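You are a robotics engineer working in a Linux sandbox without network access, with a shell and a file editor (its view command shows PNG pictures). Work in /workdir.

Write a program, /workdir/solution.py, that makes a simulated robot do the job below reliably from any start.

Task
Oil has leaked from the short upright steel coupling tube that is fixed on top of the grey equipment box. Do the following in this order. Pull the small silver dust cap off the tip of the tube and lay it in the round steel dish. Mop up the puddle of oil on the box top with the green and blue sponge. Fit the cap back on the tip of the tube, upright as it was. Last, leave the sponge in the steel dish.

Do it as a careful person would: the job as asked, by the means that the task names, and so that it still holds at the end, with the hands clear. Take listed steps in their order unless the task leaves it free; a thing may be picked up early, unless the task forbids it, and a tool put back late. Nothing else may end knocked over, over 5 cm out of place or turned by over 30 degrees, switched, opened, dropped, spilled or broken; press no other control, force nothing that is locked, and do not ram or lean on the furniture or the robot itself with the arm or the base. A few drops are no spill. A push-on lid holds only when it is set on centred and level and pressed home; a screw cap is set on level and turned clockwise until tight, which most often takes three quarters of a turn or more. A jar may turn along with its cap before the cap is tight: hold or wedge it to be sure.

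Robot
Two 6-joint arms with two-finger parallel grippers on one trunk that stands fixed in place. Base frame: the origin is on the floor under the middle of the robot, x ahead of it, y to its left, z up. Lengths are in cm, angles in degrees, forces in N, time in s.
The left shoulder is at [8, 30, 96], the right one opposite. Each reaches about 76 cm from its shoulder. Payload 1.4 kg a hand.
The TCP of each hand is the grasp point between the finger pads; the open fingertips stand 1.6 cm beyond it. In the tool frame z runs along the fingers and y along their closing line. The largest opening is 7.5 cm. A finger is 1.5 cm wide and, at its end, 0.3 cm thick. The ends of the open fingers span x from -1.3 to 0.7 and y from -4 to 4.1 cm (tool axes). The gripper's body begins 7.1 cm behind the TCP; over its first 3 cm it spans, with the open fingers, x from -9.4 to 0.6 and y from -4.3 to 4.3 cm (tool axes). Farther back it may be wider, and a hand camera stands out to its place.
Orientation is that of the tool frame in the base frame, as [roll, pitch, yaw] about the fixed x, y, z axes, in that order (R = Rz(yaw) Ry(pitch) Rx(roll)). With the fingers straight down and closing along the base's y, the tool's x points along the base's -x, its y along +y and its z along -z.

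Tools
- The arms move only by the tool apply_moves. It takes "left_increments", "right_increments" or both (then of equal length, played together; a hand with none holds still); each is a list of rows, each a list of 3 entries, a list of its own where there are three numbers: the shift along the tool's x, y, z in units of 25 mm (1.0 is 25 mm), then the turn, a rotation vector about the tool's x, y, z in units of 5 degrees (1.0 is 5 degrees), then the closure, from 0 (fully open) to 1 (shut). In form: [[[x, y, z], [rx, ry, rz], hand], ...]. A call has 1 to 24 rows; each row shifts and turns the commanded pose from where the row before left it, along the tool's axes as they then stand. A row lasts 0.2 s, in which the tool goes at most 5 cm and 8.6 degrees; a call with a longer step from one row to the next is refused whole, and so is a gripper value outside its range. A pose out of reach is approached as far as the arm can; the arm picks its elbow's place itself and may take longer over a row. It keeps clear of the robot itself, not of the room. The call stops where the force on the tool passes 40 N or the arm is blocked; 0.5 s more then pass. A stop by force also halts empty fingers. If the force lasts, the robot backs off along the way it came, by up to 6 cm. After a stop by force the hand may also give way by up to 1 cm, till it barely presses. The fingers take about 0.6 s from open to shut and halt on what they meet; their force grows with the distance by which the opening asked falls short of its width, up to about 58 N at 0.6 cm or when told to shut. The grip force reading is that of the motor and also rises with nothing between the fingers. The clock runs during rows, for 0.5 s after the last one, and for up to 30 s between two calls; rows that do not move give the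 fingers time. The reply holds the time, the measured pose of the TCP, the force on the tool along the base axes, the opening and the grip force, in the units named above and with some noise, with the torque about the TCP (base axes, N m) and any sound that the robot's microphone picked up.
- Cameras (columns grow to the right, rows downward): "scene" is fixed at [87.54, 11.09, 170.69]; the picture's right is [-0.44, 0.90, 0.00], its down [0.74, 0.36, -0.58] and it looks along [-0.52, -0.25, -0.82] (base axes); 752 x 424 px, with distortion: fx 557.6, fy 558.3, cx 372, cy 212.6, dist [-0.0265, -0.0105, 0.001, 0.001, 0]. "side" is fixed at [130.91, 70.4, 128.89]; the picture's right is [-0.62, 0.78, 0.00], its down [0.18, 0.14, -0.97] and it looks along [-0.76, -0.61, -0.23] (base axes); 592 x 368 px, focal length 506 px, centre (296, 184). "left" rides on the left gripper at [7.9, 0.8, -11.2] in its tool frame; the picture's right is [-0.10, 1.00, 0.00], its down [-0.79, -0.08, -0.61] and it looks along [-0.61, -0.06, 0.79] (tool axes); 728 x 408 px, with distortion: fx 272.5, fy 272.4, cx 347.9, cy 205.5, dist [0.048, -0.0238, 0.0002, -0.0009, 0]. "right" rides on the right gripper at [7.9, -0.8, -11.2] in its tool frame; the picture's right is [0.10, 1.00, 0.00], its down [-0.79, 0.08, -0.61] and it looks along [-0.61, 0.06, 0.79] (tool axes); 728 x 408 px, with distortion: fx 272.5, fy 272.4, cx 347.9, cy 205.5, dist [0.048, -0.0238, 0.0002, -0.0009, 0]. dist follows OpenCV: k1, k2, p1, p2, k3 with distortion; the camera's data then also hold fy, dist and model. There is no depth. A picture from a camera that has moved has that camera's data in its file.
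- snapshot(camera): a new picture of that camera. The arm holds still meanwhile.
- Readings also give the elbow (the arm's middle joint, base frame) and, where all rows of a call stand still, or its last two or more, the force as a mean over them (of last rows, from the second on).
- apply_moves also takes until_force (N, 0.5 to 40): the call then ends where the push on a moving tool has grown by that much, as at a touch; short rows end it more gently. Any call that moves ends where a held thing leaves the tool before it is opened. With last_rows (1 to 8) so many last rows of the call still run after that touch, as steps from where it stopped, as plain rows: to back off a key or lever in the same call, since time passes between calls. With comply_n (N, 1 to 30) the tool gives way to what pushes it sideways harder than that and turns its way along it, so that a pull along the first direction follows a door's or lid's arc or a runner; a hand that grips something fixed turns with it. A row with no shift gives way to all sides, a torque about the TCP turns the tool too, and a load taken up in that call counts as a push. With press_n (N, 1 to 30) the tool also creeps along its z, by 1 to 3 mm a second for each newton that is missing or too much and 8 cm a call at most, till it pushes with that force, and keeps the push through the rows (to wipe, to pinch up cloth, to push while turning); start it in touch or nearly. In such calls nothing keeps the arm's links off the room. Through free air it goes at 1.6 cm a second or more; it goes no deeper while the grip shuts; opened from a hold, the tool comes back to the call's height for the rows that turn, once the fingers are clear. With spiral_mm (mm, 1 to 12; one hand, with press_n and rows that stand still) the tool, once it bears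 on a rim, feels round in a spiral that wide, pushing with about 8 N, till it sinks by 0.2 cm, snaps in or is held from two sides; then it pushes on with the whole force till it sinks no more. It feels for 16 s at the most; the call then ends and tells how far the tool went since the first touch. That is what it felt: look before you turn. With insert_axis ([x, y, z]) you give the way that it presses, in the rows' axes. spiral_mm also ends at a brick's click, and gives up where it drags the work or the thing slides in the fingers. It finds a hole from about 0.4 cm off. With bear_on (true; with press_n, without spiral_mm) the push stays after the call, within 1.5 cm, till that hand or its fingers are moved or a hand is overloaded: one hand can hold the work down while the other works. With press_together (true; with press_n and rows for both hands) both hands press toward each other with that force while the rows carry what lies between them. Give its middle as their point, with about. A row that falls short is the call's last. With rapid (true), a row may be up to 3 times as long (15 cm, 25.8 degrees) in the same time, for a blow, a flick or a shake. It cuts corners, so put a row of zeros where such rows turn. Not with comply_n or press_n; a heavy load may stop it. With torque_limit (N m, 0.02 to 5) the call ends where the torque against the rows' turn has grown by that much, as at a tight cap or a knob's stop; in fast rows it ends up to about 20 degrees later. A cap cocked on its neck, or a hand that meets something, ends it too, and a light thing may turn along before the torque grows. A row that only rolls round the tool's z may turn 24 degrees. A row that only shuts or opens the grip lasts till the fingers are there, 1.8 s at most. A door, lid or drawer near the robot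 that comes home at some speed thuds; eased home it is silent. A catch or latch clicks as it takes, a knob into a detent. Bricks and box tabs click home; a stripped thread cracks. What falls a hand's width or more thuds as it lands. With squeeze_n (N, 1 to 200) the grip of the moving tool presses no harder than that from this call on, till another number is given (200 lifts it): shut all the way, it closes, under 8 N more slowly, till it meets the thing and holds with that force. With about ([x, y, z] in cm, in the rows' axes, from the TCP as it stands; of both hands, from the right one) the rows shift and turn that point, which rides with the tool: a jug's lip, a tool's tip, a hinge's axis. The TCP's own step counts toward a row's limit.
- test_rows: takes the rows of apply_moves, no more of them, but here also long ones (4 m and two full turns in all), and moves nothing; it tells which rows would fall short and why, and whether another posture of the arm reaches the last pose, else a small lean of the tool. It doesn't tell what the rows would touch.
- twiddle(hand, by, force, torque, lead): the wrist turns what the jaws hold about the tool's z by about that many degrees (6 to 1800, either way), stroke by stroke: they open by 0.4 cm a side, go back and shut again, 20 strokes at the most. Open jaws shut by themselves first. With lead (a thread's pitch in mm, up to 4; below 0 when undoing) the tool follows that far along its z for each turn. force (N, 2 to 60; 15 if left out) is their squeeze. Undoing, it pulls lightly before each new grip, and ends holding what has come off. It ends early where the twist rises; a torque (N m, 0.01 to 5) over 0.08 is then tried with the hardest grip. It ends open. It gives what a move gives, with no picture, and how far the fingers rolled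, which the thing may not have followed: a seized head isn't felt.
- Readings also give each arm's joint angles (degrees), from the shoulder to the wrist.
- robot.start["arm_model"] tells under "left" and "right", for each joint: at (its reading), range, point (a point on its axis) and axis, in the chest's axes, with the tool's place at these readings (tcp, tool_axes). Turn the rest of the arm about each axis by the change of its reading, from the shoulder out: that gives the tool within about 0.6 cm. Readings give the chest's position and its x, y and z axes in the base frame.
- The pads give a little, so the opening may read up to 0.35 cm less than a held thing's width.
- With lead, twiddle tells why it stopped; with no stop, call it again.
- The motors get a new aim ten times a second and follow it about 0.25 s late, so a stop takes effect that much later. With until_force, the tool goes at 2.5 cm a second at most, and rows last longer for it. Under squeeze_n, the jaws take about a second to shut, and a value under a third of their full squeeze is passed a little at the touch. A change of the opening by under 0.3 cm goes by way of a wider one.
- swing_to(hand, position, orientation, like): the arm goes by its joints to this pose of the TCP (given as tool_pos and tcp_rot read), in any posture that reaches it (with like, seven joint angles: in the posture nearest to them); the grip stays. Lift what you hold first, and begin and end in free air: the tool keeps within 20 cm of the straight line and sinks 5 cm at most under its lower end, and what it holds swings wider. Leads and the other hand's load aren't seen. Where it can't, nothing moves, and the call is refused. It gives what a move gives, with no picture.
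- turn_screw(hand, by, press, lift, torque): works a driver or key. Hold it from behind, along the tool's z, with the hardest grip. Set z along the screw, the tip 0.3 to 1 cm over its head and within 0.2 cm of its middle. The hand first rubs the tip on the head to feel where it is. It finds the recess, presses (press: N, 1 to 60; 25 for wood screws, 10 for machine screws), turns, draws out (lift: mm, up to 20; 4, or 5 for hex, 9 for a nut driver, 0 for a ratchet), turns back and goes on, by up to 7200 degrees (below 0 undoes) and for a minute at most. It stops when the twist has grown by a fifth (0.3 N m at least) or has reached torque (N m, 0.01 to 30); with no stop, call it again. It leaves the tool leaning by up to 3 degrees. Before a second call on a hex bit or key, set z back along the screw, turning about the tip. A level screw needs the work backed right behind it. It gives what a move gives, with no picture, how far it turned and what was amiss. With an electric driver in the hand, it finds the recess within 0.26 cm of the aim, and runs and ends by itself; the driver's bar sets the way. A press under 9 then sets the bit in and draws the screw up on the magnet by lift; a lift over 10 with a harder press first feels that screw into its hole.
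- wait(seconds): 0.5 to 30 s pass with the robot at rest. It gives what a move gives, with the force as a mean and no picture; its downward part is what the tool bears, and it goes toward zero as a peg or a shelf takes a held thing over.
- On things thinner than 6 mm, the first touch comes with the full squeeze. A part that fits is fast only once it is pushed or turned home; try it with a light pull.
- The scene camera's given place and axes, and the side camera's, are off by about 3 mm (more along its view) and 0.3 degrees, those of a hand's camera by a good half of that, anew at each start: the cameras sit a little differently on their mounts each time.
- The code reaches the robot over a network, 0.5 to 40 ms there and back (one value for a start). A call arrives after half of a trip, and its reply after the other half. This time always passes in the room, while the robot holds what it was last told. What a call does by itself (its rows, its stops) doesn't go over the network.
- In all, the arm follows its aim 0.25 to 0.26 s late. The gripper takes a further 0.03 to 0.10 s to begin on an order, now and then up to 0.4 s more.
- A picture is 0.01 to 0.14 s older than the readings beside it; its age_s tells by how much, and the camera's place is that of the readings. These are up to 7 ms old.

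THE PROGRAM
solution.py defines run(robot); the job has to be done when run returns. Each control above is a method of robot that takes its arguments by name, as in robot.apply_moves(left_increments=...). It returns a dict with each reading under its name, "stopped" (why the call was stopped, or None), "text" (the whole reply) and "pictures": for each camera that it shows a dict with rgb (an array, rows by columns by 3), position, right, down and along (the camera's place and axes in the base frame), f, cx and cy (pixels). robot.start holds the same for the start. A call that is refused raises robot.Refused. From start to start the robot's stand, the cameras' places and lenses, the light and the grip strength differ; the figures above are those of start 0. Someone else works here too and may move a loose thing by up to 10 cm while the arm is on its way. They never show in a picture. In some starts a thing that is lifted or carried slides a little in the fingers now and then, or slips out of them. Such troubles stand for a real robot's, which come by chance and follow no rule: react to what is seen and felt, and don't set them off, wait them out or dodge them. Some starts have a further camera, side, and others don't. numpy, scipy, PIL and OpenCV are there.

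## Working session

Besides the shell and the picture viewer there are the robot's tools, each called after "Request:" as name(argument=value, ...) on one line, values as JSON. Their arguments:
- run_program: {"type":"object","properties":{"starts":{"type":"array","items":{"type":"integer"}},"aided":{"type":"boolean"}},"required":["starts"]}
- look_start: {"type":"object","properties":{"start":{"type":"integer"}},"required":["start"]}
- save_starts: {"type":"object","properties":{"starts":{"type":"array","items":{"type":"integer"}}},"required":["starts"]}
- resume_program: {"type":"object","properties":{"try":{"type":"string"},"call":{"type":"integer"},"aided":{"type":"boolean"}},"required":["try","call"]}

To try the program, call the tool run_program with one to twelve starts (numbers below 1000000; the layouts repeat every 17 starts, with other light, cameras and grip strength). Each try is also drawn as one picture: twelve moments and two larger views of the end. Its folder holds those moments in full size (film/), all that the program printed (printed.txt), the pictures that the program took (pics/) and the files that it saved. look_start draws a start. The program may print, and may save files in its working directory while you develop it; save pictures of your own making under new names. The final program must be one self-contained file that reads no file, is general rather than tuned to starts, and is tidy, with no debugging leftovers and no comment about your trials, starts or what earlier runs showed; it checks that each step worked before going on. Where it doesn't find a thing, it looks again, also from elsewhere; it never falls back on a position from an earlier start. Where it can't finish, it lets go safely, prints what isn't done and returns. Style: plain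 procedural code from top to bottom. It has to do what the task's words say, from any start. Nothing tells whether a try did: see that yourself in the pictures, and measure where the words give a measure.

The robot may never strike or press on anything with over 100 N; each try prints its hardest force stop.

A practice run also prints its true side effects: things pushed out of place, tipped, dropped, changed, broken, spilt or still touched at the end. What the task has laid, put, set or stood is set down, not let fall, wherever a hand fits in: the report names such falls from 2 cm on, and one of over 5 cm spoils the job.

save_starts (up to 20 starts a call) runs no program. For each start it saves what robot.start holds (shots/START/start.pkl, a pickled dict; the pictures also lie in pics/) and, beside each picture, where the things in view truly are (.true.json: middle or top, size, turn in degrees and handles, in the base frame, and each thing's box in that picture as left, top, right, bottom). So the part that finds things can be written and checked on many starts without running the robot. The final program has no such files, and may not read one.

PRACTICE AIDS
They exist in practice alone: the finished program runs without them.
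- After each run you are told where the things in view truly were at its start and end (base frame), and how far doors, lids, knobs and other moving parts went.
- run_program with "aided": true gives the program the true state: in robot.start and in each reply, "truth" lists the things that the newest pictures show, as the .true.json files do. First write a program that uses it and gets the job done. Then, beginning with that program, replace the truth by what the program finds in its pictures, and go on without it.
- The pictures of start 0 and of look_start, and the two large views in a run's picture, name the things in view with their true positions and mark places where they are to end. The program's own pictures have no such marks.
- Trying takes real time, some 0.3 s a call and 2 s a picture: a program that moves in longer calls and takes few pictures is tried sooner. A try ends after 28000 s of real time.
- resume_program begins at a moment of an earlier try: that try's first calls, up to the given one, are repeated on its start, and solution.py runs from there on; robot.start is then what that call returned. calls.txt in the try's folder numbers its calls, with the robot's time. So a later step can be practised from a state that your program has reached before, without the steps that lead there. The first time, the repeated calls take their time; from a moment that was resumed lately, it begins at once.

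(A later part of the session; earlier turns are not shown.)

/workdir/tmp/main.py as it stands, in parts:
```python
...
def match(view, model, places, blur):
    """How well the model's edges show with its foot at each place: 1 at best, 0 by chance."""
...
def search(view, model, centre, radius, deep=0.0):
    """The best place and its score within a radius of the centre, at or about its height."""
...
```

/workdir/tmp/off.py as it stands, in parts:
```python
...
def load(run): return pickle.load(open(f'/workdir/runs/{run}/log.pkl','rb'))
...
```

```bash
cd /workdir && cat > tmp/tries.py <<'E'
import sys,re,pickle,numpy as np
np.set_printoptions(precision=1,suppress=True)
for run in sys.argv[1:]:
    t=open(run+'/trace.txt').read()
    home=np.array(eval(re.search(r'cap(\[.*?\])',t).group(1))) if 'cap[' in t else None
    out=[]
    for sec in re.split(r'^== ',t,flags=re.M):
        if not sec.startswith('set_cap_on_tube'): continue
        lines=sec.split('\n')+['','']; calls=[]
        for i,l in enumerate(lines):
            m=re.match(r' +#(\d+) t[\d.]+ (\[.*?\]) (\[.*?\])(?:.*cap(\[.*?\])/(\d+))?',l)
            if m: calls.append((np.array(eval(m[2])),np.array(eval(m[4]))-home if m[4] else None,m[5]))
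            if l.startswith('    nudge') and 'COLLAR' in lines[i+2]:
                a,b=calls[-2:]; out.append(f'{a[1]}>{b[1]}/{b[2]}' if a[1] is not None else f'dz{(b[0]-a[0])[2]:.1f}')
    push=re.search(r"snap.*\n.*'push': (\d+)",t); pop=re.search(r"pop.*\n.*'push': (-\d+)",t)
    cnt=lambda n:t.count('== '+n+'\n')
    lo={}
    for m,sc in re.findall(r"(?:search|refine|track) \['(\w+)'\] -> \(\[.*?\], ([\d.-]+)\)",t): lo.setdefault(m,[]).append(float(sc))
    C=pickle.load(open(run+'/calls.pkl','rb')); prev={}; mv=[]
    for c in C:
        r=c['r']
        for o in r.get('truth') or []:
            if o['name'] in('coupling dust cap','sponge','steel parts dish'):
                x=np.array(o['centre']); held=r['right_finger_force']>2 and r['right_finger_gap']>1 and np.linalg.norm(x-r['right_tool_pos'])<3.5
                if o['name'] in prev and not held and np.linalg.norm(x-prev[o['name']])>.6: mv.append(f"#{c['n']}{o['name'][-4:]}{prev[o['name']]}>{x}/{o.get('tilt')}")
                prev[o['name']]=x
    print(run[5:],' ; '.join(out),'snap@',push and push[1],'pop@',pop and pop[1],'findcap',cnt('find_cap'),'wipes',cnt('wipe'),'oil',[a or 0 for a in re.findall(r'see_oil \[\] -> (?:<\((\d+)|\[)',t)][1:],
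      'min',' '.join(f'{k[:4]}{min(v):.2f}' for k,v in lo.items() if k in('CAP','DISH','COLLAR','HELD_CAP')),*mv)
E
python tmp/tries.py runs/012*; grep -A12 "== find_cap" runs/012_start9/trace.txt | grep -v "move\|#" | cut -c1-150 | head -5;  sed -n '/== pick_cap_up/,/== set_cap/p' runs/012_start9/trace.txt | grep -v "move\|nudge" | cut -c5-140 | sed 's/ sponge\[.*//; s/ gap [^ ]*//'
```

```text
012_start11 [-0.2  0.   1.5]>[0.1 0.1 1.2]/1 ; [-0.4  0.   1.8]>[0.  0.  0.1]/1 snap@ 12 pop@ -6 findcap 1 wipes 1 oil ['4050', 0] min DISH0.42 COLL0.51 HELD0.32 CAP0.42
012_start16 [-0.2 -0.1  1.8]>[ 0.  -0.1  1.2]/1 ; [-0.3 -0.2  1.7]>[-0.1 -0.1  1.2]/2 ; [-0.4 -0.1  1.6]>[0.  0.  0.1]/1 snap@ 9 pop@ -3 findcap 1 wipes 1 oil ['3859', 0] min DISH0.42 COLL0.52 HELD0.32 CAP0.44
012_start17 [-0.4  0.   1.7]>[-0.1  0.   0.4]/0 snap@ 15 pop@ -6 findcap 1 wipes 1 oil ['3831', 0] min DISH0.36 COLL0.55 HELD0.49 CAP0.33
012_start18 [-0.2  0.   1.6]>[0.  0.  0.1]/1 snap@ 12 pop@ -6 findcap 1 wipes 1 oil ['3873', 0] min DISH0.37 COLL0.53 HELD0.38 CAP0.36
012_start19 [-0.3  0.   1.7]>[0.  0.  0.1]/1 snap@ 9 pop@ -6 findcap 1 wipes 1 oil ['3938', 0] min DISH0.35 COLL0.55 HELD0.42 CAP0.41
012_start9 [-0.3  0.   1.7]>[0.  0.  0.1]/1 snap@ 9 pop@ -6 findcap 1 wipes 1 oil ['3728', 0] min DISH0.39 COLL0.55 HELD0.46 CAP0.37
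== find_cap
== find_dish
    shot 20 right find_dish<find_cap<pick_cap_up<fit_cap_back
    search ['DISH'] -> ([48.73  4.42 86.51], 0.54)
    search ['CAP'] -> ([48.51  4.4  87.91], 0.37)
ick_cap_up
  #82 t143.9 [49.92, -27.92, 96.64] [-177.5, 25.6, -176.4]  cap[48.4, 5.3, 88.8]/0
ind_cap
ind_dish
  #83 t149.3 [45.9, 1.72, 96.75] [-176.7, 25.7, -140.3]  cap[48.4, 5.3, 88.8]/0
  #84 t150.0 [45.91, 1.71, 96.73] [-176.7, 25.7, -140.2]  cap[48.4, 5.3, 88.8]/0
shot 20 right find_dish<find_cap<pick_cap_up<fit_cap_back
search ['DISH'] -> ([48.73  4.42 86.51], 0.54)
search ['CAP'] -> ([48.51  4.4  87.91], 0.37)
  #86 t153.2 [47.75, 3.72, 96.02] [-177.8, 24.4, -140.2]  cap[48.4, 5.3, 88.8]/0
  #87 t154.5 [48.27, 4.22, 97.55] [-177.6, 27.6, -140.1]  cap[48.4, 5.3, 88.8]/0
shot 21 right find_cap<pick_cap_up<fit_cap_back
search ['CAP'] -> ([48.8   4.5  87.91], 0.56)
  #89 t157.4 [48.03, 3.92, 93.13] [-177.6, 25.7, -140.2]  cap[48.4, 5.3, 88.8]/0
  #90 t158.3 [48.38, 4.16, 93.08] [-177.6, 26.4, -140.2]  cap[48.4, 5.3, 88.8]/0
shot 22 right pick_cap_up<fit_cap_back
search ['CAP'] -> ([49.    4.44 87.91], 0.37)
  #92 t160.6 [48.34, 4.04, 89.69] [-177.9, 26.2, -140.5]  cap[48.4, 5.3, 88.8]/0
  #93 t161.5 [48.47, 4.0, 89.68] [-177.8, 26.3, -140.5]  cap[48.4, 5.3, 88.8]/0
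shot 23 right pick_cap_up<fit_cap_back
search ['CAP'] -> ([48.99  4.47 87.91], 0.45)
  #95 t162.6 [48.47, 4.16, 89.84] [-177.8, 26.5, -140.4]  cap[48.4, 5.3, 88.8]/0
  #96 t164.5 [48.52, 4.2, 90.07] [-177.8, 26.7, -140.4]  cap[48.5, 5.2, 88.9]/0
grasp [] -> True
  #97 t167.0 [48.48, 4.16, 93.81] [-177.8, 26.0, -140.3]  cap[48.4, 5.1, 92.5]/1
et_cap_on_tube
```

Request:
run_program(starts=[20,21,22,23,24,25,26,27,28,29,30,31], aided=true)

```text
start 20: the program ran to its end; ended at 240 s after 145 calls; force stops 0; side effects: none; picture: runs/013_start20/film.png
truly, at the start (base frame, cm): coupling dust cap middle [60.0, -26.5, 90.9], turned 0.0 degrees; parts dish top [48.4, 5.0, 88.0], turned 0.0 degrees; sponge middle [47.4, -10.0, 88.2]; round locating nest middle [43.0, 31.0, 90.7], turned 0.0 degrees; pendant power switch middle [36.1, 10.0, 79.5], turned to 90.0 degrees (shut 0.0, open 90.0); pendant stop button middle [36.1, -8.0, 80.3], slid to 0.0 (shut 0.0, open 0.5); antenna middle [60.3, -31.7, 70.0], turned to 0.0 degrees (shut 0.0, open 180.0); sealed kit pack middle [59.3, 30.5, 87.9], turned 0.0 degrees; sealed kit pack middle [59.5, 30.5, 90.6], turned 1.0 degrees; steel parts dish middle [48.4, 5.0, 88.7], turned 0.0 degrees; cordless control pendant middle [35.8, 1.0, 67.5], turned -90.0 degrees; blue reset button middle [73.8, -30.6, 68.7], slid to -0.0 (shut 0.0, open 0.3)
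truly, at the end (base frame, cm): coupling dust cap middle [60.0, -26.5, 90.9], turned 0.0 degrees; parts dish top [48.4, 5.0, 88.0], turned 0.0 degrees; sponge middle [48.8, 5.4, 89.6]; steel parts dish middle [48.4, 5.0, 88.7], turned 0.0 degrees; round locating nest middle [43.0, 31.0, 90.7], turned 0.0 degrees; pendant stop button middle [36.1, -8.0, 80.3], slid to 0.0 (shut 0.0, open 0.5); pendant power switch middle [36.1, 10.0, 79.5], turned to 90.0 degrees (shut 0.0, open 90.0); cordless control pendant middle [35.8, 1.0, 67.5], turned -90.0 degrees; sealed kit pack middle [59.5, 30.5, 90.6], turned 1.0 degrees; sealed kit pack middle [59.3, 30.5, 87.9], turned 0.0 degrees
truly, parts that move: pendant power switch turns from 0 (shut) to 90 (open) degrees: 90 at the start, 90 to 90 on the way, 90 at the end; pendant stop button slides from 0 (shut) to 5 (open) mm: 0 at the start, 0 to 0 on the way, 0 at the end; antenna turns from 0 (shut) to 180 (open) degrees: 0 at the start, 0 to 0 on the way, 0 at the end; blue reset button slides from 0 (shut) to 3 (open) mm: -0 at the start, -0 to -0 on the way, -0 at the end; emergency stop button slides from 0 (shut) to 6 (open) mm: 0 at the start, 0 to 0 on the way, 0 at the end
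calls 145 t 240.3 cpu 6 sounds [(23, 'pop'), (117, 'snap')] stops []

start 21: the program ran to its end; ended at 61 s after 46 calls; force stops 0; side effects: coupling cap tipped; coupling cap was dropped, not set down; picture: runs/013_start21/film.png
truly, at the start (base frame, cm): coupling dust cap middle [55.0, -26.5, 90.9], turned 0.0 degrees; parts dish top [43.4, 5.0, 88.0], turned 0.0 degrees; sponge middle [42.4, -10.0, 88.2]; antenna middle [55.3, -31.7, 70.0], turned to 0.0 degrees (shut 0.0, open 180.0); round locating nest middle [38.0, 31.0, 90.7], turned 0.0 degrees; pendant stop button middle [31.1, -8.0, 80.3], slid to 0.0 (shut 0.0, open 0.5); emergency stop button middle [68.7, -32.7, 74.9], slid to 0.0 (shut 0.0, open 0.6); blue reset button middle [68.8, -30.6, 68.7], slid to -0.0 (shut 0.0, open 0.3); steel parts dish middle [43.4, 5.0, 88.7], turned 0.0 degrees; sealed kit pack middle [54.5, 30.5, 90.6], turned 1.0 degrees; sealed kit pack middle [54.3, 30.5, 87.9], turned 0.0 degrees; cordless control pendant middle [30.8, 1.0, 67.5], turned -90.0 degrees; pendant power switch middle [31.1, 10.0, 79.5], turned to 90.0 degrees (shut 0.0, open 90.0); equipment box isolator middle [78.3, -18.5, 69.0], turned to 90.0 degrees (shut 0.0, open 90.0)
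truly, at the end (base frame, cm): coupling dust cap middle [59.0, -26.5, 87.4], turned 170.0 degrees; parts dish top [43.4, 5.0, 88.0], turned 0.0 degrees; sponge middle [42.4, -10.0, 88.2]; steel parts dish middle [43.4, 5.0, 88.7], turned 0.0 degrees; pendant power switch middle [31.1, 10.0, 79.5], turned to 90.0 degrees (shut 0.0, open 90.0); round locating nest middle [38.0, 31.0, 90.7], turned 0.0 degrees; pendant stop button middle [31.1, -8.0, 80.3], slid to 0.0 (shut 0.0, open 0.5); sealed kit pack middle [54.5, 30.5, 90.6], turned 1.0 degrees; sealed kit pack middle [54.3, 30.5, 87.9], turned 0.0 degrees; cordless control pendant middle [30.8, 1.0, 67.5], turned -90.0 degrees; oblong locating nest middle [71.9, 31.5, 90.7], turned 1.0 degrees
truly, parts that move: antenna turns from 0 (shut) to 180 (open) degrees: 0 at the start, 0 to 0 on the way, 0 at the end; pendant stop button slides from 0 (shut) to 5 (open) mm: 0 at the start, 0 to 0 on the way, 0 at the end; emergency stop button slides from 0 (shut) to 6 (open) mm: 0 at the start, 0 to 0 on the way, 0 at the end; blue reset button slides from 0 (shut) to 3 (open) mm: -0 at the start, -0 to -0 on the way, -0 at the end; pendant power switch turns from 0 (shut) to 90 (open) degrees: 90 at the start, 90 to 90 on the way, 90 at the end; equipment box isolator turns from 0 (shut) to 90 (open) degrees: 90 at the start, 90 to 90 on the way, 90 at the end
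Something slipped out of the fingers.
Stopped, as the cap was not found. Not done: lay the cap in the dish, mop up the oil, fit the cap back on, leave the sponge in the dish.
calls 46 t 61.4 cpu 4 sounds [(23, 'pop')] stops [(23, 'stopped in row 5 (right hand): the held thing left')]

start 22: the program ran to its end; ended at 243 s after 150 calls; force stops 0; side effects: none; picture: runs/013_start22/film.png
truly, at the start (base frame, cm): coupling dust cap middle [55.0, -21.5, 90.9], turned 0.0 degrees; parts dish top [43.4, 10.0, 88.0], turned 0.0 degrees; sponge middle [42.4, -5.0, 88.2]; pendant power switch middle [31.1, 15.0, 79.5], turned to 90.0 degrees (shut 0.0, open 90.0); round locating nest middle [38.0, 36.0, 90.7], turned 0.0 degrees; steel parts dish middle [43.4, 10.0, 88.7], turned 0.0 degrees; antenna middle [55.3, -26.7, 70.0], turned to 0.0 degrees (shut 0.0, open 180.0); sealed kit pack middle [54.3, 35.5, 87.9], turned 0.0 degrees; sealed kit pack middle [54.5, 35.5, 90.6], turned 1.0 degrees; cordless control pendant middle [30.8, 6.0, 67.5], turned -90.0 degrees; pendant stop button middle [31.1, -3.0, 80.3], slid to 0.0 (shut 0.0, open 0.5); emergency stop button middle [68.7, -27.7, 74.9], slid to 0.0 (shut 0.0, open 0.6); blue reset button middle [68.8, -25.6, 68.7], slid to -0.0 (shut 0.0, open 0.3); oblong locating nest middle [71.9, 36.5, 90.7], turned 1.0 degrees
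truly, at the end (base frame, cm): coupling dust cap middle [55.0, -21.5, 90.9], turned 0.0 degrees; parts dish top [43.4, 10.0, 88.0], turned 0.0 degrees; sponge middle [43.7, 10.3, 89.6]; steel parts dish middle [43.4, 10.0, 88.7], turned 0.0 degrees; round locating nest middle [38.0, 36.0, 90.7], turned 0.0 degrees; pendant stop button middle [31.1, -3.0, 80.3], slid to 0.0 (shut 0.0, open 0.5); pendant power switch middle [31.1, 15.0, 79.5], turned to 90.0 degrees (shut 0.0, open 90.0); sealed kit pack middle [54.5, 35.5, 90.6], turned 1.0 degrees; sealed kit pack middle [54.3, 35.5, 87.9], turned 0.0 degrees; cordless control pendant middle [30.8, 6.0, 67.5], turned -90.0 degrees; oblong locating nest middle [71.9, 36.5, 90.7], turned 1.0 degrees
truly, parts that move: pendant power switch turns from 0 (shut) to 90 (open) degrees: 90 at the start, 90 to 90 on the way, 90 at the end; antenna turns from 0 (shut) to 180 (open) degrees: 0 at the start, 0 to 0 on the way, 0 at the end; pendant stop button slides from 0 (shut) to 5 (open) mm: 0 at the start, 0 to 0 on the way, 0 at the end; emergency stop button slides from 0 (shut) to 6 (open) mm: 0 at the start, 0 to 0 on the way, -0 at the end; blue reset button slides from 0 (shut) to 3 (open) mm: -0 at the start, -0 to -0 on the way, -0 at the end
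calls 150 t 242.6 cpu 6 sounds [(23, 'pop'), (123, 'snap')] stops []

start 23: the program ran to its end; ended at 244 s after 157 calls; force stops 0; side effects: none; picture: runs/013_start23/film.png
truly, at the start (base frame, cm): coupling dust cap middle [60.0, -26.5, 90.9], turned 0.0 degrees; parts dish top [48.4, 5.0, 88.0], turned 0.0 degrees; sponge middle [47.4, -10.0, 88.2]; round locating nest middle [43.0, 31.0, 90.7], turned 0.0 degrees; pendant power switch middle [36.1, 10.0, 79.5], turned to 90.0 degrees (shut 0.0, open 90.0); pendant stop button middle [36.1, -8.0, 80.3], slid to 0.0 (shut 0.0, open 0.5); antenna middle [60.3, -31.7, 70.0], turned to 0.0 degrees (shut 0.0, open 180.0); sealed kit pack middle [59.3, 30.5, 87.9], turned 0.0 degrees; sealed kit pack middle [59.5, 30.5, 90.6], turned 1.0 degrees; steel parts dish middle [48.4, 5.0, 88.7], turned 0.0 degrees; cordless control pendant middle [35.8, 1.0, 67.5], turned -90.0 degrees; emergency stop button middle [73.7, -32.7, 74.9], slid to 0.0 (shut 0.0, open 0.6); blue reset button middle [73.8, -30.6, 68.7], slid to -0.0 (shut 0.0, open 0.3)
truly, at the end (base frame, cm): coupling dust cap middle [60.0, -26.5, 90.9], turned 2.0 degrees; parts dish top [48.4, 5.0, 88.0], turned 0.0 degrees; sponge middle [48.7, 5.3, 89.6]; steel parts dish middle [48.4, 5.0, 88.7], turned 0.0 degrees; pendant stop button middle [36.1, -8.0, 80.3], slid to 0.0 (shut 0.0, open 0.5); pendant power switch middle [36.1, 10.0, 79.5], turned to 90.0 degrees (shut 0.0, open 90.0); round locating nest middle [43.0, 31.0, 90.7], turned 0.0 degrees; cordless control pendant middle [35.8, 1.0, 67.5], turned -90.0 degrees; sealed kit pack middle [59.5, 30.5, 90.6], turned 1.0 degrees; sealed kit pack middle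 [59.3, 30.5, 87.9], turned 0.0 degrees
truly, parts that move: pendant power switch turns from 0 (shut) to 90 (open) degrees: 90 at the start, 90 to 90 on the way, 90 at the end; pendant stop button slides from 0 (shut) to 5 (open) mm: 0 at the start, 0 to 0 on the way, 0 at the end; antenna turns from 0 (shut) to 180 (open) degrees: 0 at the start, 0 to 0 on the way, 0 at the end; emergency stop button slides from 0 (shut) to 6 (open) mm: 0 at the start, 0 to 0 on the way, 0 at the end; blue reset button slides from 0 (shut) to 3 (open) mm: -0 at the start, -0 to -0 on the way, -0 at the end
calls 157 t 243.6 cpu 6 sounds [(21, 'pop'), (129, 'snap')] stops []

start 24: the program ran to its end; ended at 233 s after 143 calls; force stops 0; side effects: none; picture: runs/013_start24/film.png
truly, at the start (base frame, cm): coupling dust cap middle [55.0, -26.5, 90.9], turned 0.0 degrees; parts dish top [43.4, 5.0, 88.0], turned 0.0 degrees; sponge middle [42.4, -10.0, 88.2]; round locating nest middle [38.0, 31.0, 90.7], turned 0.0 degrees; sealed kit pack middle [54.3, 30.5, 87.9], turned 0.0 degrees; sealed kit pack middle [54.5, 30.5, 90.6], turned 1.0 degrees; antenna middle [55.3, -31.7, 70.0], turned to 0.0 degrees (shut 0.0, open 180.0); pendant stop button middle [31.1, -8.0, 80.3], slid to 0.0 (shut 0.0, open 0.5); emergency stop button middle [68.7, -32.7, 74.9], slid to 0.0 (shut 0.0, open 0.6); steel parts dish middle [43.4, 5.0, 88.7], turned 0.0 degrees; blue reset button middle [68.8, -30.6, 68.7], slid to -0.0 (shut 0.0, open 0.3); oblong locating nest middle [71.9, 31.5, 90.7], turned 1.0 degrees; cordless control pendant middle [30.8, 1.0, 67.5], turned -90.0 degrees
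truly, at the end (base frame, cm): coupling dust cap middle [55.0, -26.5, 90.9], turned 0.0 degrees; parts dish top [43.4, 5.0, 88.0], turned 0.0 degrees; sponge middle [43.7, 5.4, 89.6]; steel parts dish middle [43.4, 5.0, 88.7], turned 0.0 degrees; round locating nest middle [38.0, 31.0, 90.7], turned 0.0 degrees; pendant power switch middle [31.1, 10.0, 79.5], turned to 90.0 degrees (shut 0.0, open 90.0); sealed kit pack middle [54.5, 30.5, 90.6], turned 1.0 degrees; sealed kit pack middle [54.3, 30.5, 87.9], turned 0.0 degrees; cordless control pendant middle [30.8, 1.0, 67.5], turned -90.0 degrees; oblong locating nest middle [71.9, 31.5, 90.7], turned 1.0 degrees
truly, parts that move: antenna turns from 0 (shut) to 180 (open) degrees: 0 at the start, 0 to 0 on the way, 0 at the end; pendant stop button slides from 0 (shut) to 5 (open) mm: 0 at the start, 0 to 0 on the way, 0 at the end; emergency stop button slides from 0 (shut) to 6 (open) mm: 0 at the start, 0 to 0 on the way, 0 at the end; blue reset button slides from 0 (shut) to 3 (open) mm: -0 at the start, -0 to -0 on the way, -0 at the end; pendant power switch turns from 0 (shut) to 90 (open) degrees: 90 at the start, 90 to 90 on the way, 90 at the end
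calls 143 t 232.8 cpu 6 sounds [(21, 'pop'), (115, 'snap')] stops []

start 25: the program ran to its end; ended at 295 s after 192 calls; force stops 0; side effects: none; picture: runs/013_start25/film.png
truly, at the start (base frame, cm): coupling dust cap middle [55.0, -21.5, 90.9], turned 0.0 degrees; parts dish top [43.4, 10.0, 88.0], turned 0.0 degrees; sponge middle [42.4, -5.0, 88.2]; pendant power switch middle [31.1, 15.0, 79.5], turned to 90.0 degrees (shut 0.0, open 90.0); round locating nest middle [38.0, 36.0, 90.7], turned 0.0 degrees; steel parts dish middle [43.4, 10.0, 88.7], turned 0.0 degrees; antenna middle [55.3, -26.7, 70.0], turned to 0.0 degrees (shut 0.0, open 180.0); sealed kit pack middle [54.3, 35.5, 87.9], turned 0.0 degrees; sealed kit pack middle [54.5, 35.5, 90.6], turned 1.0 degrees; cordless control pendant middle [30.8, 6.0, 67.5], turned -90.0 degrees; pendant stop button middle [31.1, -3.0, 80.3], slid to 0.0 (shut 0.0, open 0.5); emergency stop button middle [68.7, -27.7, 74.9], slid to 0.0 (shut 0.0, open 0.6); blue reset button middle [68.8, -25.6, 68.7], slid to -0.0 (shut 0.0, open 0.3); oblong locating nest middle [71.9, 36.5, 90.7], turned 1.0 degrees
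truly, at the end (base frame, cm): coupling dust cap middle [55.0, -21.5, 90.9], turned 3.0 degrees; parts dish top [43.4, 10.0, 88.0], turned 0.0 degrees; sponge middle [43.5, 10.4, 89.6]; steel parts dish middle [43.4, 10.0, 88.7], turned 0.0 degrees; round locating nest middle [38.0, 36.0, 90.7], turned 0.0 degrees; pendant stop button middle [31.1, -3.0, 80.3], slid to 0.0 (shut 0.0, open 0.5); pendant power switch middle [31.1, 15.0, 79.5], turned to 90.0 degrees (shut 0.0, open 90.0); sealed kit pack middle [54.5, 35.5, 90.6], turned 1.0 degrees; sealed kit pack middle [54.3, 35.5, 87.9], turned 0.0 degrees; cordless control pendant middle [30.8, 6.0, 67.5], turned -90.0 degrees; oblong locating nest middle [71.9, 36.5, 90.7], turned 1.0 degrees
truly, parts that move: pendant power switch turns from 0 (shut) to 90 (open) degrees: 90 at the start, 90 to 90 on the way, 90 at the end; antenna turns from 0 (shut) to 180 (open) degrees: 0 at the start, 0 to 0 on the way, 0 at the end; pendant stop button slides from 0 (shut) to 5 (open) mm: 0 at the start, 0 to 0 on the way, 0 at the end; emergency stop button slides from 0 (shut) to 6 (open) mm: 0 at the start, 0 to 0 on the way, 0 at the end; blue reset button slides from 0 (shut) to 3 (open) mm: -0 at the start, -0 to -0 on the way, -0 at the end
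calls 192 t 294.8 cpu 7 sounds [(20, 'pop'), (165, 'snap')] stops []

start 26: the program ran to its end; ended at 226 s after 140 calls; force stops 0; side effects: none; picture: runs/013_start26/film.png
truly, at the start (base frame, cm): coupling dust cap middle [60.0, -26.5, 90.9], turned 0.0 degrees; parts dish top [48.4, 5.0, 88.0], turned 0.0 degrees; sponge middle [47.4, -10.0, 88.2]; round locating nest middle [43.0, 31.0, 90.7], turned 0.0 degrees; pendant power switch middle [36.1, 10.0, 79.5], turned to 90.0 degrees (shut 0.0, open 90.0); pendant stop button middle [36.1, -8.0, 80.3], slid to 0.0 (shut 0.0, open 0.5); antenna middle [60.3, -31.7, 70.0], turned to 0.0 degrees (shut 0.0, open 180.0); sealed kit pack middle [59.3, 30.5, 87.9], turned 0.0 degrees; sealed kit pack middle [59.5, 30.5, 90.6], turned 1.0 degrees; steel parts dish middle [48.4, 5.0, 88.7], turned 0.0 degrees; cordless control pendant middle [35.8, 1.0, 67.5], turned -90.0 degrees; emergency stop button middle [73.7, -32.7, 74.9], slid to 0.0 (shut 0.0, open 0.6); blue reset button middle [73.8, -30.6, 68.7], slid to -0.0 (shut 0.0, open 0.3)
truly, at the end (base frame, cm): coupling dust cap middle [60.0, -26.5, 90.9], turned 1.0 degrees; parts dish top [48.4, 5.0, 88.0], turned 0.0 degrees; sponge middle [48.6, 5.5, 89.6]; steel parts dish middle [48.4, 5.0, 88.7], turned 0.0 degrees; round locating nest middle [43.0, 31.0, 90.7], turned 0.0 degrees; pendant stop button middle [36.1, -8.0, 80.3], slid to 0.0 (shut 0.0, open 0.5); pendant power switch middle [36.1, 10.0, 79.5], turned to 90.0 degrees (shut 0.0, open 90.0); cordless control pendant middle [35.8, 1.0, 67.5], turned -90.0 degrees; sealed kit pack middle [59.5, 30.5, 90.6], turned 1.0 degrees; sealed kit pack middle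 [59.3, 30.5, 87.9], turned 0.0 degrees
truly, parts that move: pendant power switch turns from 0 (shut) to 90 (open) degrees: 90 at the start, 90 to 90 on the way, 90 at the end; pendant stop button slides from 0 (shut) to 5 (open) mm: 0 at the start, 0 to 0 on the way, 0 at the end; antenna turns from 0 (shut) to 180 (open) degrees: 0 at the start, 0 to 0 on the way, 0 at the end; emergency stop button slides from 0 (shut) to 6 (open) mm: 0 at the start, 0 to 0 on the way, 0 at the end; blue reset button slides from 0 (shut) to 3 (open) mm: -0 at the start, -0 to -0 on the way, -0 at the end; equipment box isolator turns from 0 (shut) to 90 (open) degrees: 90 at the start, 90 to 90 on the way, 90 at the end
calls 140 t 225.8 cpu 6 sounds [(22, 'pop'), (112, 'snap')] stops []

start 27: the program ran to its end; ended at 232 s after 145 calls; force stops 0; side effects: none; picture: runs/013_start27/film.png
truly, at the start (base frame, cm): coupling dust cap middle [55.0, -26.5, 90.9], turned 0.0 degrees; parts dish top [43.4, 5.0, 88.0], turned 0.0 degrees; sponge middle [42.4, -10.0, 88.2]; round locating nest middle [38.0, 31.0, 90.7], turned 0.0 degrees; sealed kit pack middle [54.3, 30.5, 87.9], turned 0.0 degrees; sealed kit pack middle [54.5, 30.5, 90.6], turned 1.0 degrees; antenna middle [55.3, -31.7, 70.0], turned to 0.0 degrees (shut 0.0, open 180.0); pendant stop button middle [31.1, -8.0, 80.3], slid to 0.0 (shut 0.0, open 0.5); emergency stop button middle [68.7, -32.7, 74.9], slid to 0.0 (shut 0.0, open 0.6); blue reset button middle [68.8, -30.6, 68.7], slid to -0.0 (shut 0.0, open 0.3); steel parts dish middle [43.4, 5.0, 88.7], turned 0.0 degrees; oblong locating nest middle [71.9, 31.5, 90.7], turned 1.0 degrees; cordless control pendant middle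 [30.8, 1.0, 67.5], turned -90.0 degrees; equipment box isolator middle [78.3, -18.5, 69.0], turned to 90.0 degrees (shut 0.0, open 90.0)
truly, at the end (base frame, cm): coupling dust cap middle [55.0, -26.5, 90.9], turned 1.0 degrees; parts dish top [43.4, 5.0, 88.0], turned 0.0 degrees; sponge middle [43.6, 5.5, 89.6]; steel parts dish middle [43.4, 5.0, 88.7], turned 0.0 degrees; round locating nest middle [38.0, 31.0, 90.7], turned 0.0 degrees; pendant power switch middle [31.1, 10.0, 79.5], turned to 90.0 degrees (shut 0.0, open 90.0); sealed kit pack middle [54.5, 30.5, 90.6], turned 1.0 degrees; sealed kit pack middle [54.3, 30.5, 87.9], turned 0.0 degrees; cordless control pendant middle [30.8, 1.0, 67.5], turned -90.0 degrees; oblong locating nest middle [71.9, 31.5, 90.7], turned 1.0 degrees
truly, parts that move: antenna turns from 0 (shut) to 180 (open) degrees: 0 at the start, 0 to 0 on the way, 0 at the end; pendant stop button slides from 0 (shut) to 5 (open) mm: 0 at the start, 0 to 0 on the way, 0 at the end; emergency stop button slides from 0 (shut) to 6 (open) mm: 0 at the start, 0 to 0 on the way, 0 at the end; blue reset button slides from 0 (shut) to 3 (open) mm: -0 at the start, -0 to -0 on the way, -0 at the end; equipment box isolator turns from 0 (shut) to 90 (open) degrees: 90 at the start, 90 to 90 on the way, 90 at the end; pendant power switch turns from 0 (shut) to 90 (open) degrees: 90 at the start, 90 to 90 on the way, 90 at the end
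calls 145 t 231.8 cpu 7 sounds [(22, 'pop'), (115, 'snap')] stops []

start 28: the program ran to its end; ended at 244 s after 144 calls; force stops 0; side effects: none; picture: runs/013_start28/film.png
truly, at the start (base frame, cm): coupling dust cap middle [55.0, -21.5, 90.9], turned 0.0 degrees; parts dish top [43.4, 10.0, 88.0], turned 0.0 degrees; sponge middle [42.4, -5.0, 88.2]; pendant power switch middle [31.1, 15.0, 79.5], turned to 90.0 degrees (shut 0.0, open 90.0); round locating nest middle [38.0, 36.0, 90.7], turned 0.0 degrees; steel parts dish middle [43.4, 10.0, 88.7], turned 0.0 degrees; antenna middle [55.3, -26.7, 70.0], turned to 0.0 degrees (shut 0.0, open 180.0); sealed kit pack middle [54.3, 35.5, 87.9], turned 0.0 degrees; sealed kit pack middle [54.5, 35.5, 90.6], turned 1.0 degrees; cordless control pendant middle [30.8, 6.0, 67.5], turned -90.0 degrees; pendant stop button middle [31.1, -3.0, 80.3], slid to 0.0 (shut 0.0, open 0.5); emergency stop button middle [68.7, -27.7, 74.9], slid to 0.0 (shut 0.0, open 0.6); blue reset button middle [68.8, -25.6, 68.7], slid to -0.0 (shut 0.0, open 0.3); oblong locating nest middle [71.9, 36.5, 90.7], turned 1.0 degrees
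truly, at the end (base frame, cm): coupling dust cap middle [55.0, -21.5, 90.9], turned -1.0 degrees; parts dish top [43.4, 10.0, 88.0], turned 0.0 degrees; sponge middle [43.7, 10.4, 89.6]; steel parts dish middle [43.4, 10.0, 88.7], turned 0.0 degrees; round locating nest middle [38.0, 36.0, 90.7], turned 0.0 degrees; pendant stop button middle [31.1, -3.0, 80.3], slid to 0.0 (shut 0.0, open 0.5); pendant power switch middle [31.1, 15.0, 79.5], turned to 90.0 degrees (shut 0.0, open 90.0); sealed kit pack middle [54.5, 35.5, 90.6], turned 1.0 degrees; sealed kit pack middle [54.3, 35.5, 87.9], turned 0.0 degrees; cordless control pendant middle [30.8, 6.0, 67.5], turned -90.0 degrees; oblong locating nest middle [71.9, 36.5, 90.7], turned 1.0 degrees
truly, parts that move: pendant power switch turns from 0 (shut) to 90 (open) degrees: 90 at the start, 90 to 90 on the way, 90 at the end; antenna turns from 0 (shut) to 180 (open) degrees: 0 at the start, 0 to 0 on the way, 0 at the end; pendant stop button slides from 0 (shut) to 5 (open) mm: 0 at the start, 0 to 0 on the way, 0 at the end; emergency stop button slides from 0 (shut) to 6 (open) mm: 0 at the start, 0 to 0 on the way, 0 at the end; blue reset button slides from 0 (shut) to 3 (open) mm: -0 at the start, -0 to -0 on the way, -0 at the end
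calls 144 t 244.4 cpu 6 sounds [(23, 'pop'), (117, 'snap')] stops []

start 29: the program ran to its end; ended at 272 s after 172 calls; force stops 0; side effects: none; picture: runs/013_start29/film.png
truly, at the start (base frame, cm): coupling dust cap middle [55.0, -21.5, 90.9], turned 0.0 degrees; parts dish top [43.4, 10.0, 88.0], turned 0.0 degrees; sponge middle [42.4, -5.0, 88.2]; pendant power switch middle [31.1, 15.0, 79.5], turned to 90.0 degrees (shut 0.0, open 90.0); round locating nest middle [38.0, 36.0, 90.7], turned 0.0 degrees; steel parts dish middle [43.4, 10.0, 88.7], turned 0.0 degrees; antenna middle [55.3, -26.7, 70.0], turned to 0.0 degrees (shut 0.0, open 180.0); sealed kit pack middle [54.3, 35.5, 87.9], turned 0.0 degrees; sealed kit pack middle [54.5, 35.5, 90.6], turned 1.0 degrees; cordless control pendant middle [30.8, 6.0, 67.5], turned -90.0 degrees; pendant stop button middle [31.1, -3.0, 80.3], slid to 0.0 (shut 0.0, open 0.5); emergency stop button middle [68.7, -27.7, 74.9], slid to 0.0 (shut 0.0, open 0.6); blue reset button middle [68.8, -25.6, 68.7], slid to -0.0 (shut 0.0, open 0.3); oblong locating nest middle [71.9, 36.5, 90.7], turned 1.0 degrees
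truly, at the end (base frame, cm): coupling dust cap middle [55.0, -21.5, 90.9], turned 0.0 degrees; parts dish top [43.4, 10.0, 88.0], turned 0.0 degrees; sponge middle [43.7, 10.3, 89.6]; steel parts dish middle [43.4, 10.0, 88.7], turned 0.0 degrees; round locating nest middle [38.0, 36.0, 90.7], turned 0.0 degrees; pendant stop button middle [31.1, -3.0, 80.3], slid to 0.0 (shut 0.0, open 0.5); pendant power switch middle [31.1, 15.0, 79.5], turned to 90.0 degrees (shut 0.0, open 90.0); sealed kit pack middle [54.5, 35.5, 90.6], turned 1.0 degrees; sealed kit pack middle [54.3, 35.5, 87.9], turned 0.0 degrees; cordless control pendant middle [30.8, 6.0, 67.5], turned -90.0 degrees; oblong locating nest middle [71.9, 36.5, 90.7], turned 1.0 degrees
truly, parts that move: pendant power switch turns from 0 (shut) to 90 (open) degrees: 90 at the start, 90 to 90 on the way, 90 at the end; antenna turns from 0 (shut) to 180 (open) degrees: 0 at the start, 0 to 0 on the way, 0 at the end; pendant stop button slides from 0 (shut) to 5 (open) mm: 0 at the start, 0 to 0 on the way, 0 at the end; emergency stop button slides from 0 (shut) to 6 (open) mm: 0 at the start, 0 to 0 on the way, 0 at the end; blue reset button slides from 0 (shut) to 3 (open) mm: -0 at the start, -0 to -0 on the way, -0 at the end; equipment box isolator turns from 0 (shut) to 90 (open) degrees: 90 at the start, 90 to 90 on the way, 90 at the end
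calls 172 t 271.5 cpu 7 sounds [(29, 'pop'), (141, 'snap')] stops []

start 30: the program ran to its end; ended at 245 s after 150 calls; force stops 0; side effects: none; picture: runs/013_start30/film.png
truly, at the start (base frame, cm): coupling dust cap middle [55.0, -21.5, 90.9], turned 0.0 degrees; parts dish top [43.4, 10.0, 88.0], turned 0.0 degrees; sponge middle [42.4, -5.0, 88.2]; pendant power switch middle [31.1, 15.0, 79.5], turned to 90.0 degrees (shut 0.0, open 90.0); round locating nest middle [38.0, 36.0, 90.7], turned 0.0 degrees; steel parts dish middle [43.4, 10.0, 88.7], turned 0.0 degrees; antenna middle [55.3, -26.7, 70.0], turned to 0.0 degrees (shut 0.0, open 180.0); sealed kit pack middle [54.3, 35.5, 87.9], turned 0.0 degrees; sealed kit pack middle [54.5, 35.5, 90.6], turned 1.0 degrees; cordless control pendant middle [30.8, 6.0, 67.5], turned -90.0 degrees; pendant stop button middle [31.1, -3.0, 80.3], slid to 0.0 (shut 0.0, open 0.5); emergency stop button middle [68.7, -27.7, 74.9], slid to 0.0 (shut 0.0, open 0.6); blue reset button middle [68.8, -25.6, 68.7], slid to -0.0 (shut 0.0, open 0.3); oblong locating nest middle [71.9, 36.5, 90.7], turned 1.0 degrees
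truly, at the end (base frame, cm): coupling dust cap middle [55.0, -21.5, 90.9], turned 2.0 degrees; parts dish top [43.4, 10.0, 88.0], turned 0.0 degrees; sponge middle [43.7, 10.4, 89.6]; steel parts dish middle [43.4, 10.0, 88.7], turned 0.0 degrees; round locating nest middle [38.0, 36.0, 90.7], turned 0.0 degrees; pendant stop button middle [31.1, -3.0, 80.3], slid to 0.0 (shut 0.0, open 0.5); pendant power switch middle [31.1, 15.0, 79.5], turned to 90.0 degrees (shut 0.0, open 90.0); sealed kit pack middle [54.5, 35.5, 90.6], turned 1.0 degrees; sealed kit pack middle [54.3, 35.5, 87.9], turned 0.0 degrees; cordless control pendant middle [30.8, 6.0, 67.5], turned -90.0 degrees; oblong locating nest middle [71.9, 36.5, 90.7], turned 1.0 degrees
truly, parts that move: pendant power switch turns from 0 (shut) to 90 (open) degrees: 90 at the start, 90 to 90 on the way, 90 at the end; antenna turns from 0 (shut) to 180 (open) degrees: 0 at the start, 0 to 0 on the way, 0 at the end; pendant stop button slides from 0 (shut) to 5 (open) mm: 0 at the start, 0 to 0 on the way, 0 at the end; emergency stop button slides from 0 (shut) to 6 (open) mm: 0 at the start, 0 to 0 on the way, 0 at the end; blue reset button slides from 0 (shut) to 3 (open) mm: -0 at the start, -0 to -0 on the way, -0 at the end
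calls 150 t 245.1 cpu 6 sounds [(23, 'pop'), (121, 'snap')] stops []

start 31: the program ran to its end; ended at 253 s after 154 calls; force stops 0; side effects: none; picture: runs/013_start31/film.png
truly, at the start (base frame, cm): coupling dust cap middle [55.0, -21.5, 90.9], turned 0.0 degrees; parts dish top [43.4, 10.0, 88.0], turned 0.0 degrees; sponge middle [42.4, -5.0, 88.2]; pendant power switch middle [31.1, 15.0, 79.5], turned to 90.0 degrees (shut 0.0, open 90.0); round locating nest middle [38.0, 36.0, 90.7], turned 0.0 degrees; steel parts dish middle [43.4, 10.0, 88.7], turned 0.0 degrees; antenna middle [55.3, -26.7, 70.0], turned to 0.0 degrees (shut 0.0, open 180.0); sealed kit pack middle [54.3, 35.5, 87.9], turned 0.0 degrees; sealed kit pack middle [54.5, 35.5, 90.6], turned 1.0 degrees; cordless control pendant middle [30.8, 6.0, 67.5], turned -90.0 degrees; pendant stop button middle [31.1, -3.0, 80.3], slid to 0.0 (shut 0.0, open 0.5); emergency stop button middle [68.7, -27.7, 74.9], slid to 0.0 (shut 0.0, open 0.6); blue reset button middle [68.8, -25.6, 68.7], slid to -0.0 (shut 0.0, open 0.3)
truly, at the end (base frame, cm): coupling dust cap middle [55.0, -21.5, 90.9], turned 3.0 degrees; parts dish top [43.4, 10.0, 88.0], turned 0.0 degrees; sponge middle [43.5, 10.6, 89.6]; steel parts dish middle [43.4, 10.0, 88.7], turned 0.0 degrees; round locating nest middle [38.0, 36.0, 90.7], turned 0.0 degrees; pendant stop button middle [31.1, -3.0, 80.3], slid to 0.0 (shut 0.0, open 0.5); pendant power switch middle [31.1, 15.0, 79.5], turned to 90.0 degrees (shut 0.0, open 90.0); sealed kit pack middle [54.5, 35.5, 90.6], turned 1.0 degrees; sealed kit pack middle [54.3, 35.5, 87.9], turned 0.0 degrees; cordless control pendant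 middle [30.8, 6.0, 67.5], turned -90.0 degrees; oblong locating nest middle [71.9, 36.5, 90.7], turned 1.0 degrees
truly, parts that move: pendant power switch turns from 0 (shut) to 90 (open) degrees: 90 at the start, 90 to 90 on the way, 90 at the end; antenna turns from 0 (shut) to 180 (open) degrees: 0 at the start, 0 to 0 on the way, 0 at the end; pendant stop button slides from 0 (shut) to 5 (open) mm: 0 at the start, 0 to 0 on the way, 0 at the end; emergency stop button slides from 0 (shut) to 6 (open) mm: 0 at the start, 0 to 0 on the way, 0 at the end; blue reset button slides from 0 (shut) to 3 (open) mm: -0 at the start, -0 to -0 on the way, -0 at the end
calls 154 t 253.1 cpu 7 sounds [(19, 'pop'), (123, 'snap')] stops []
```

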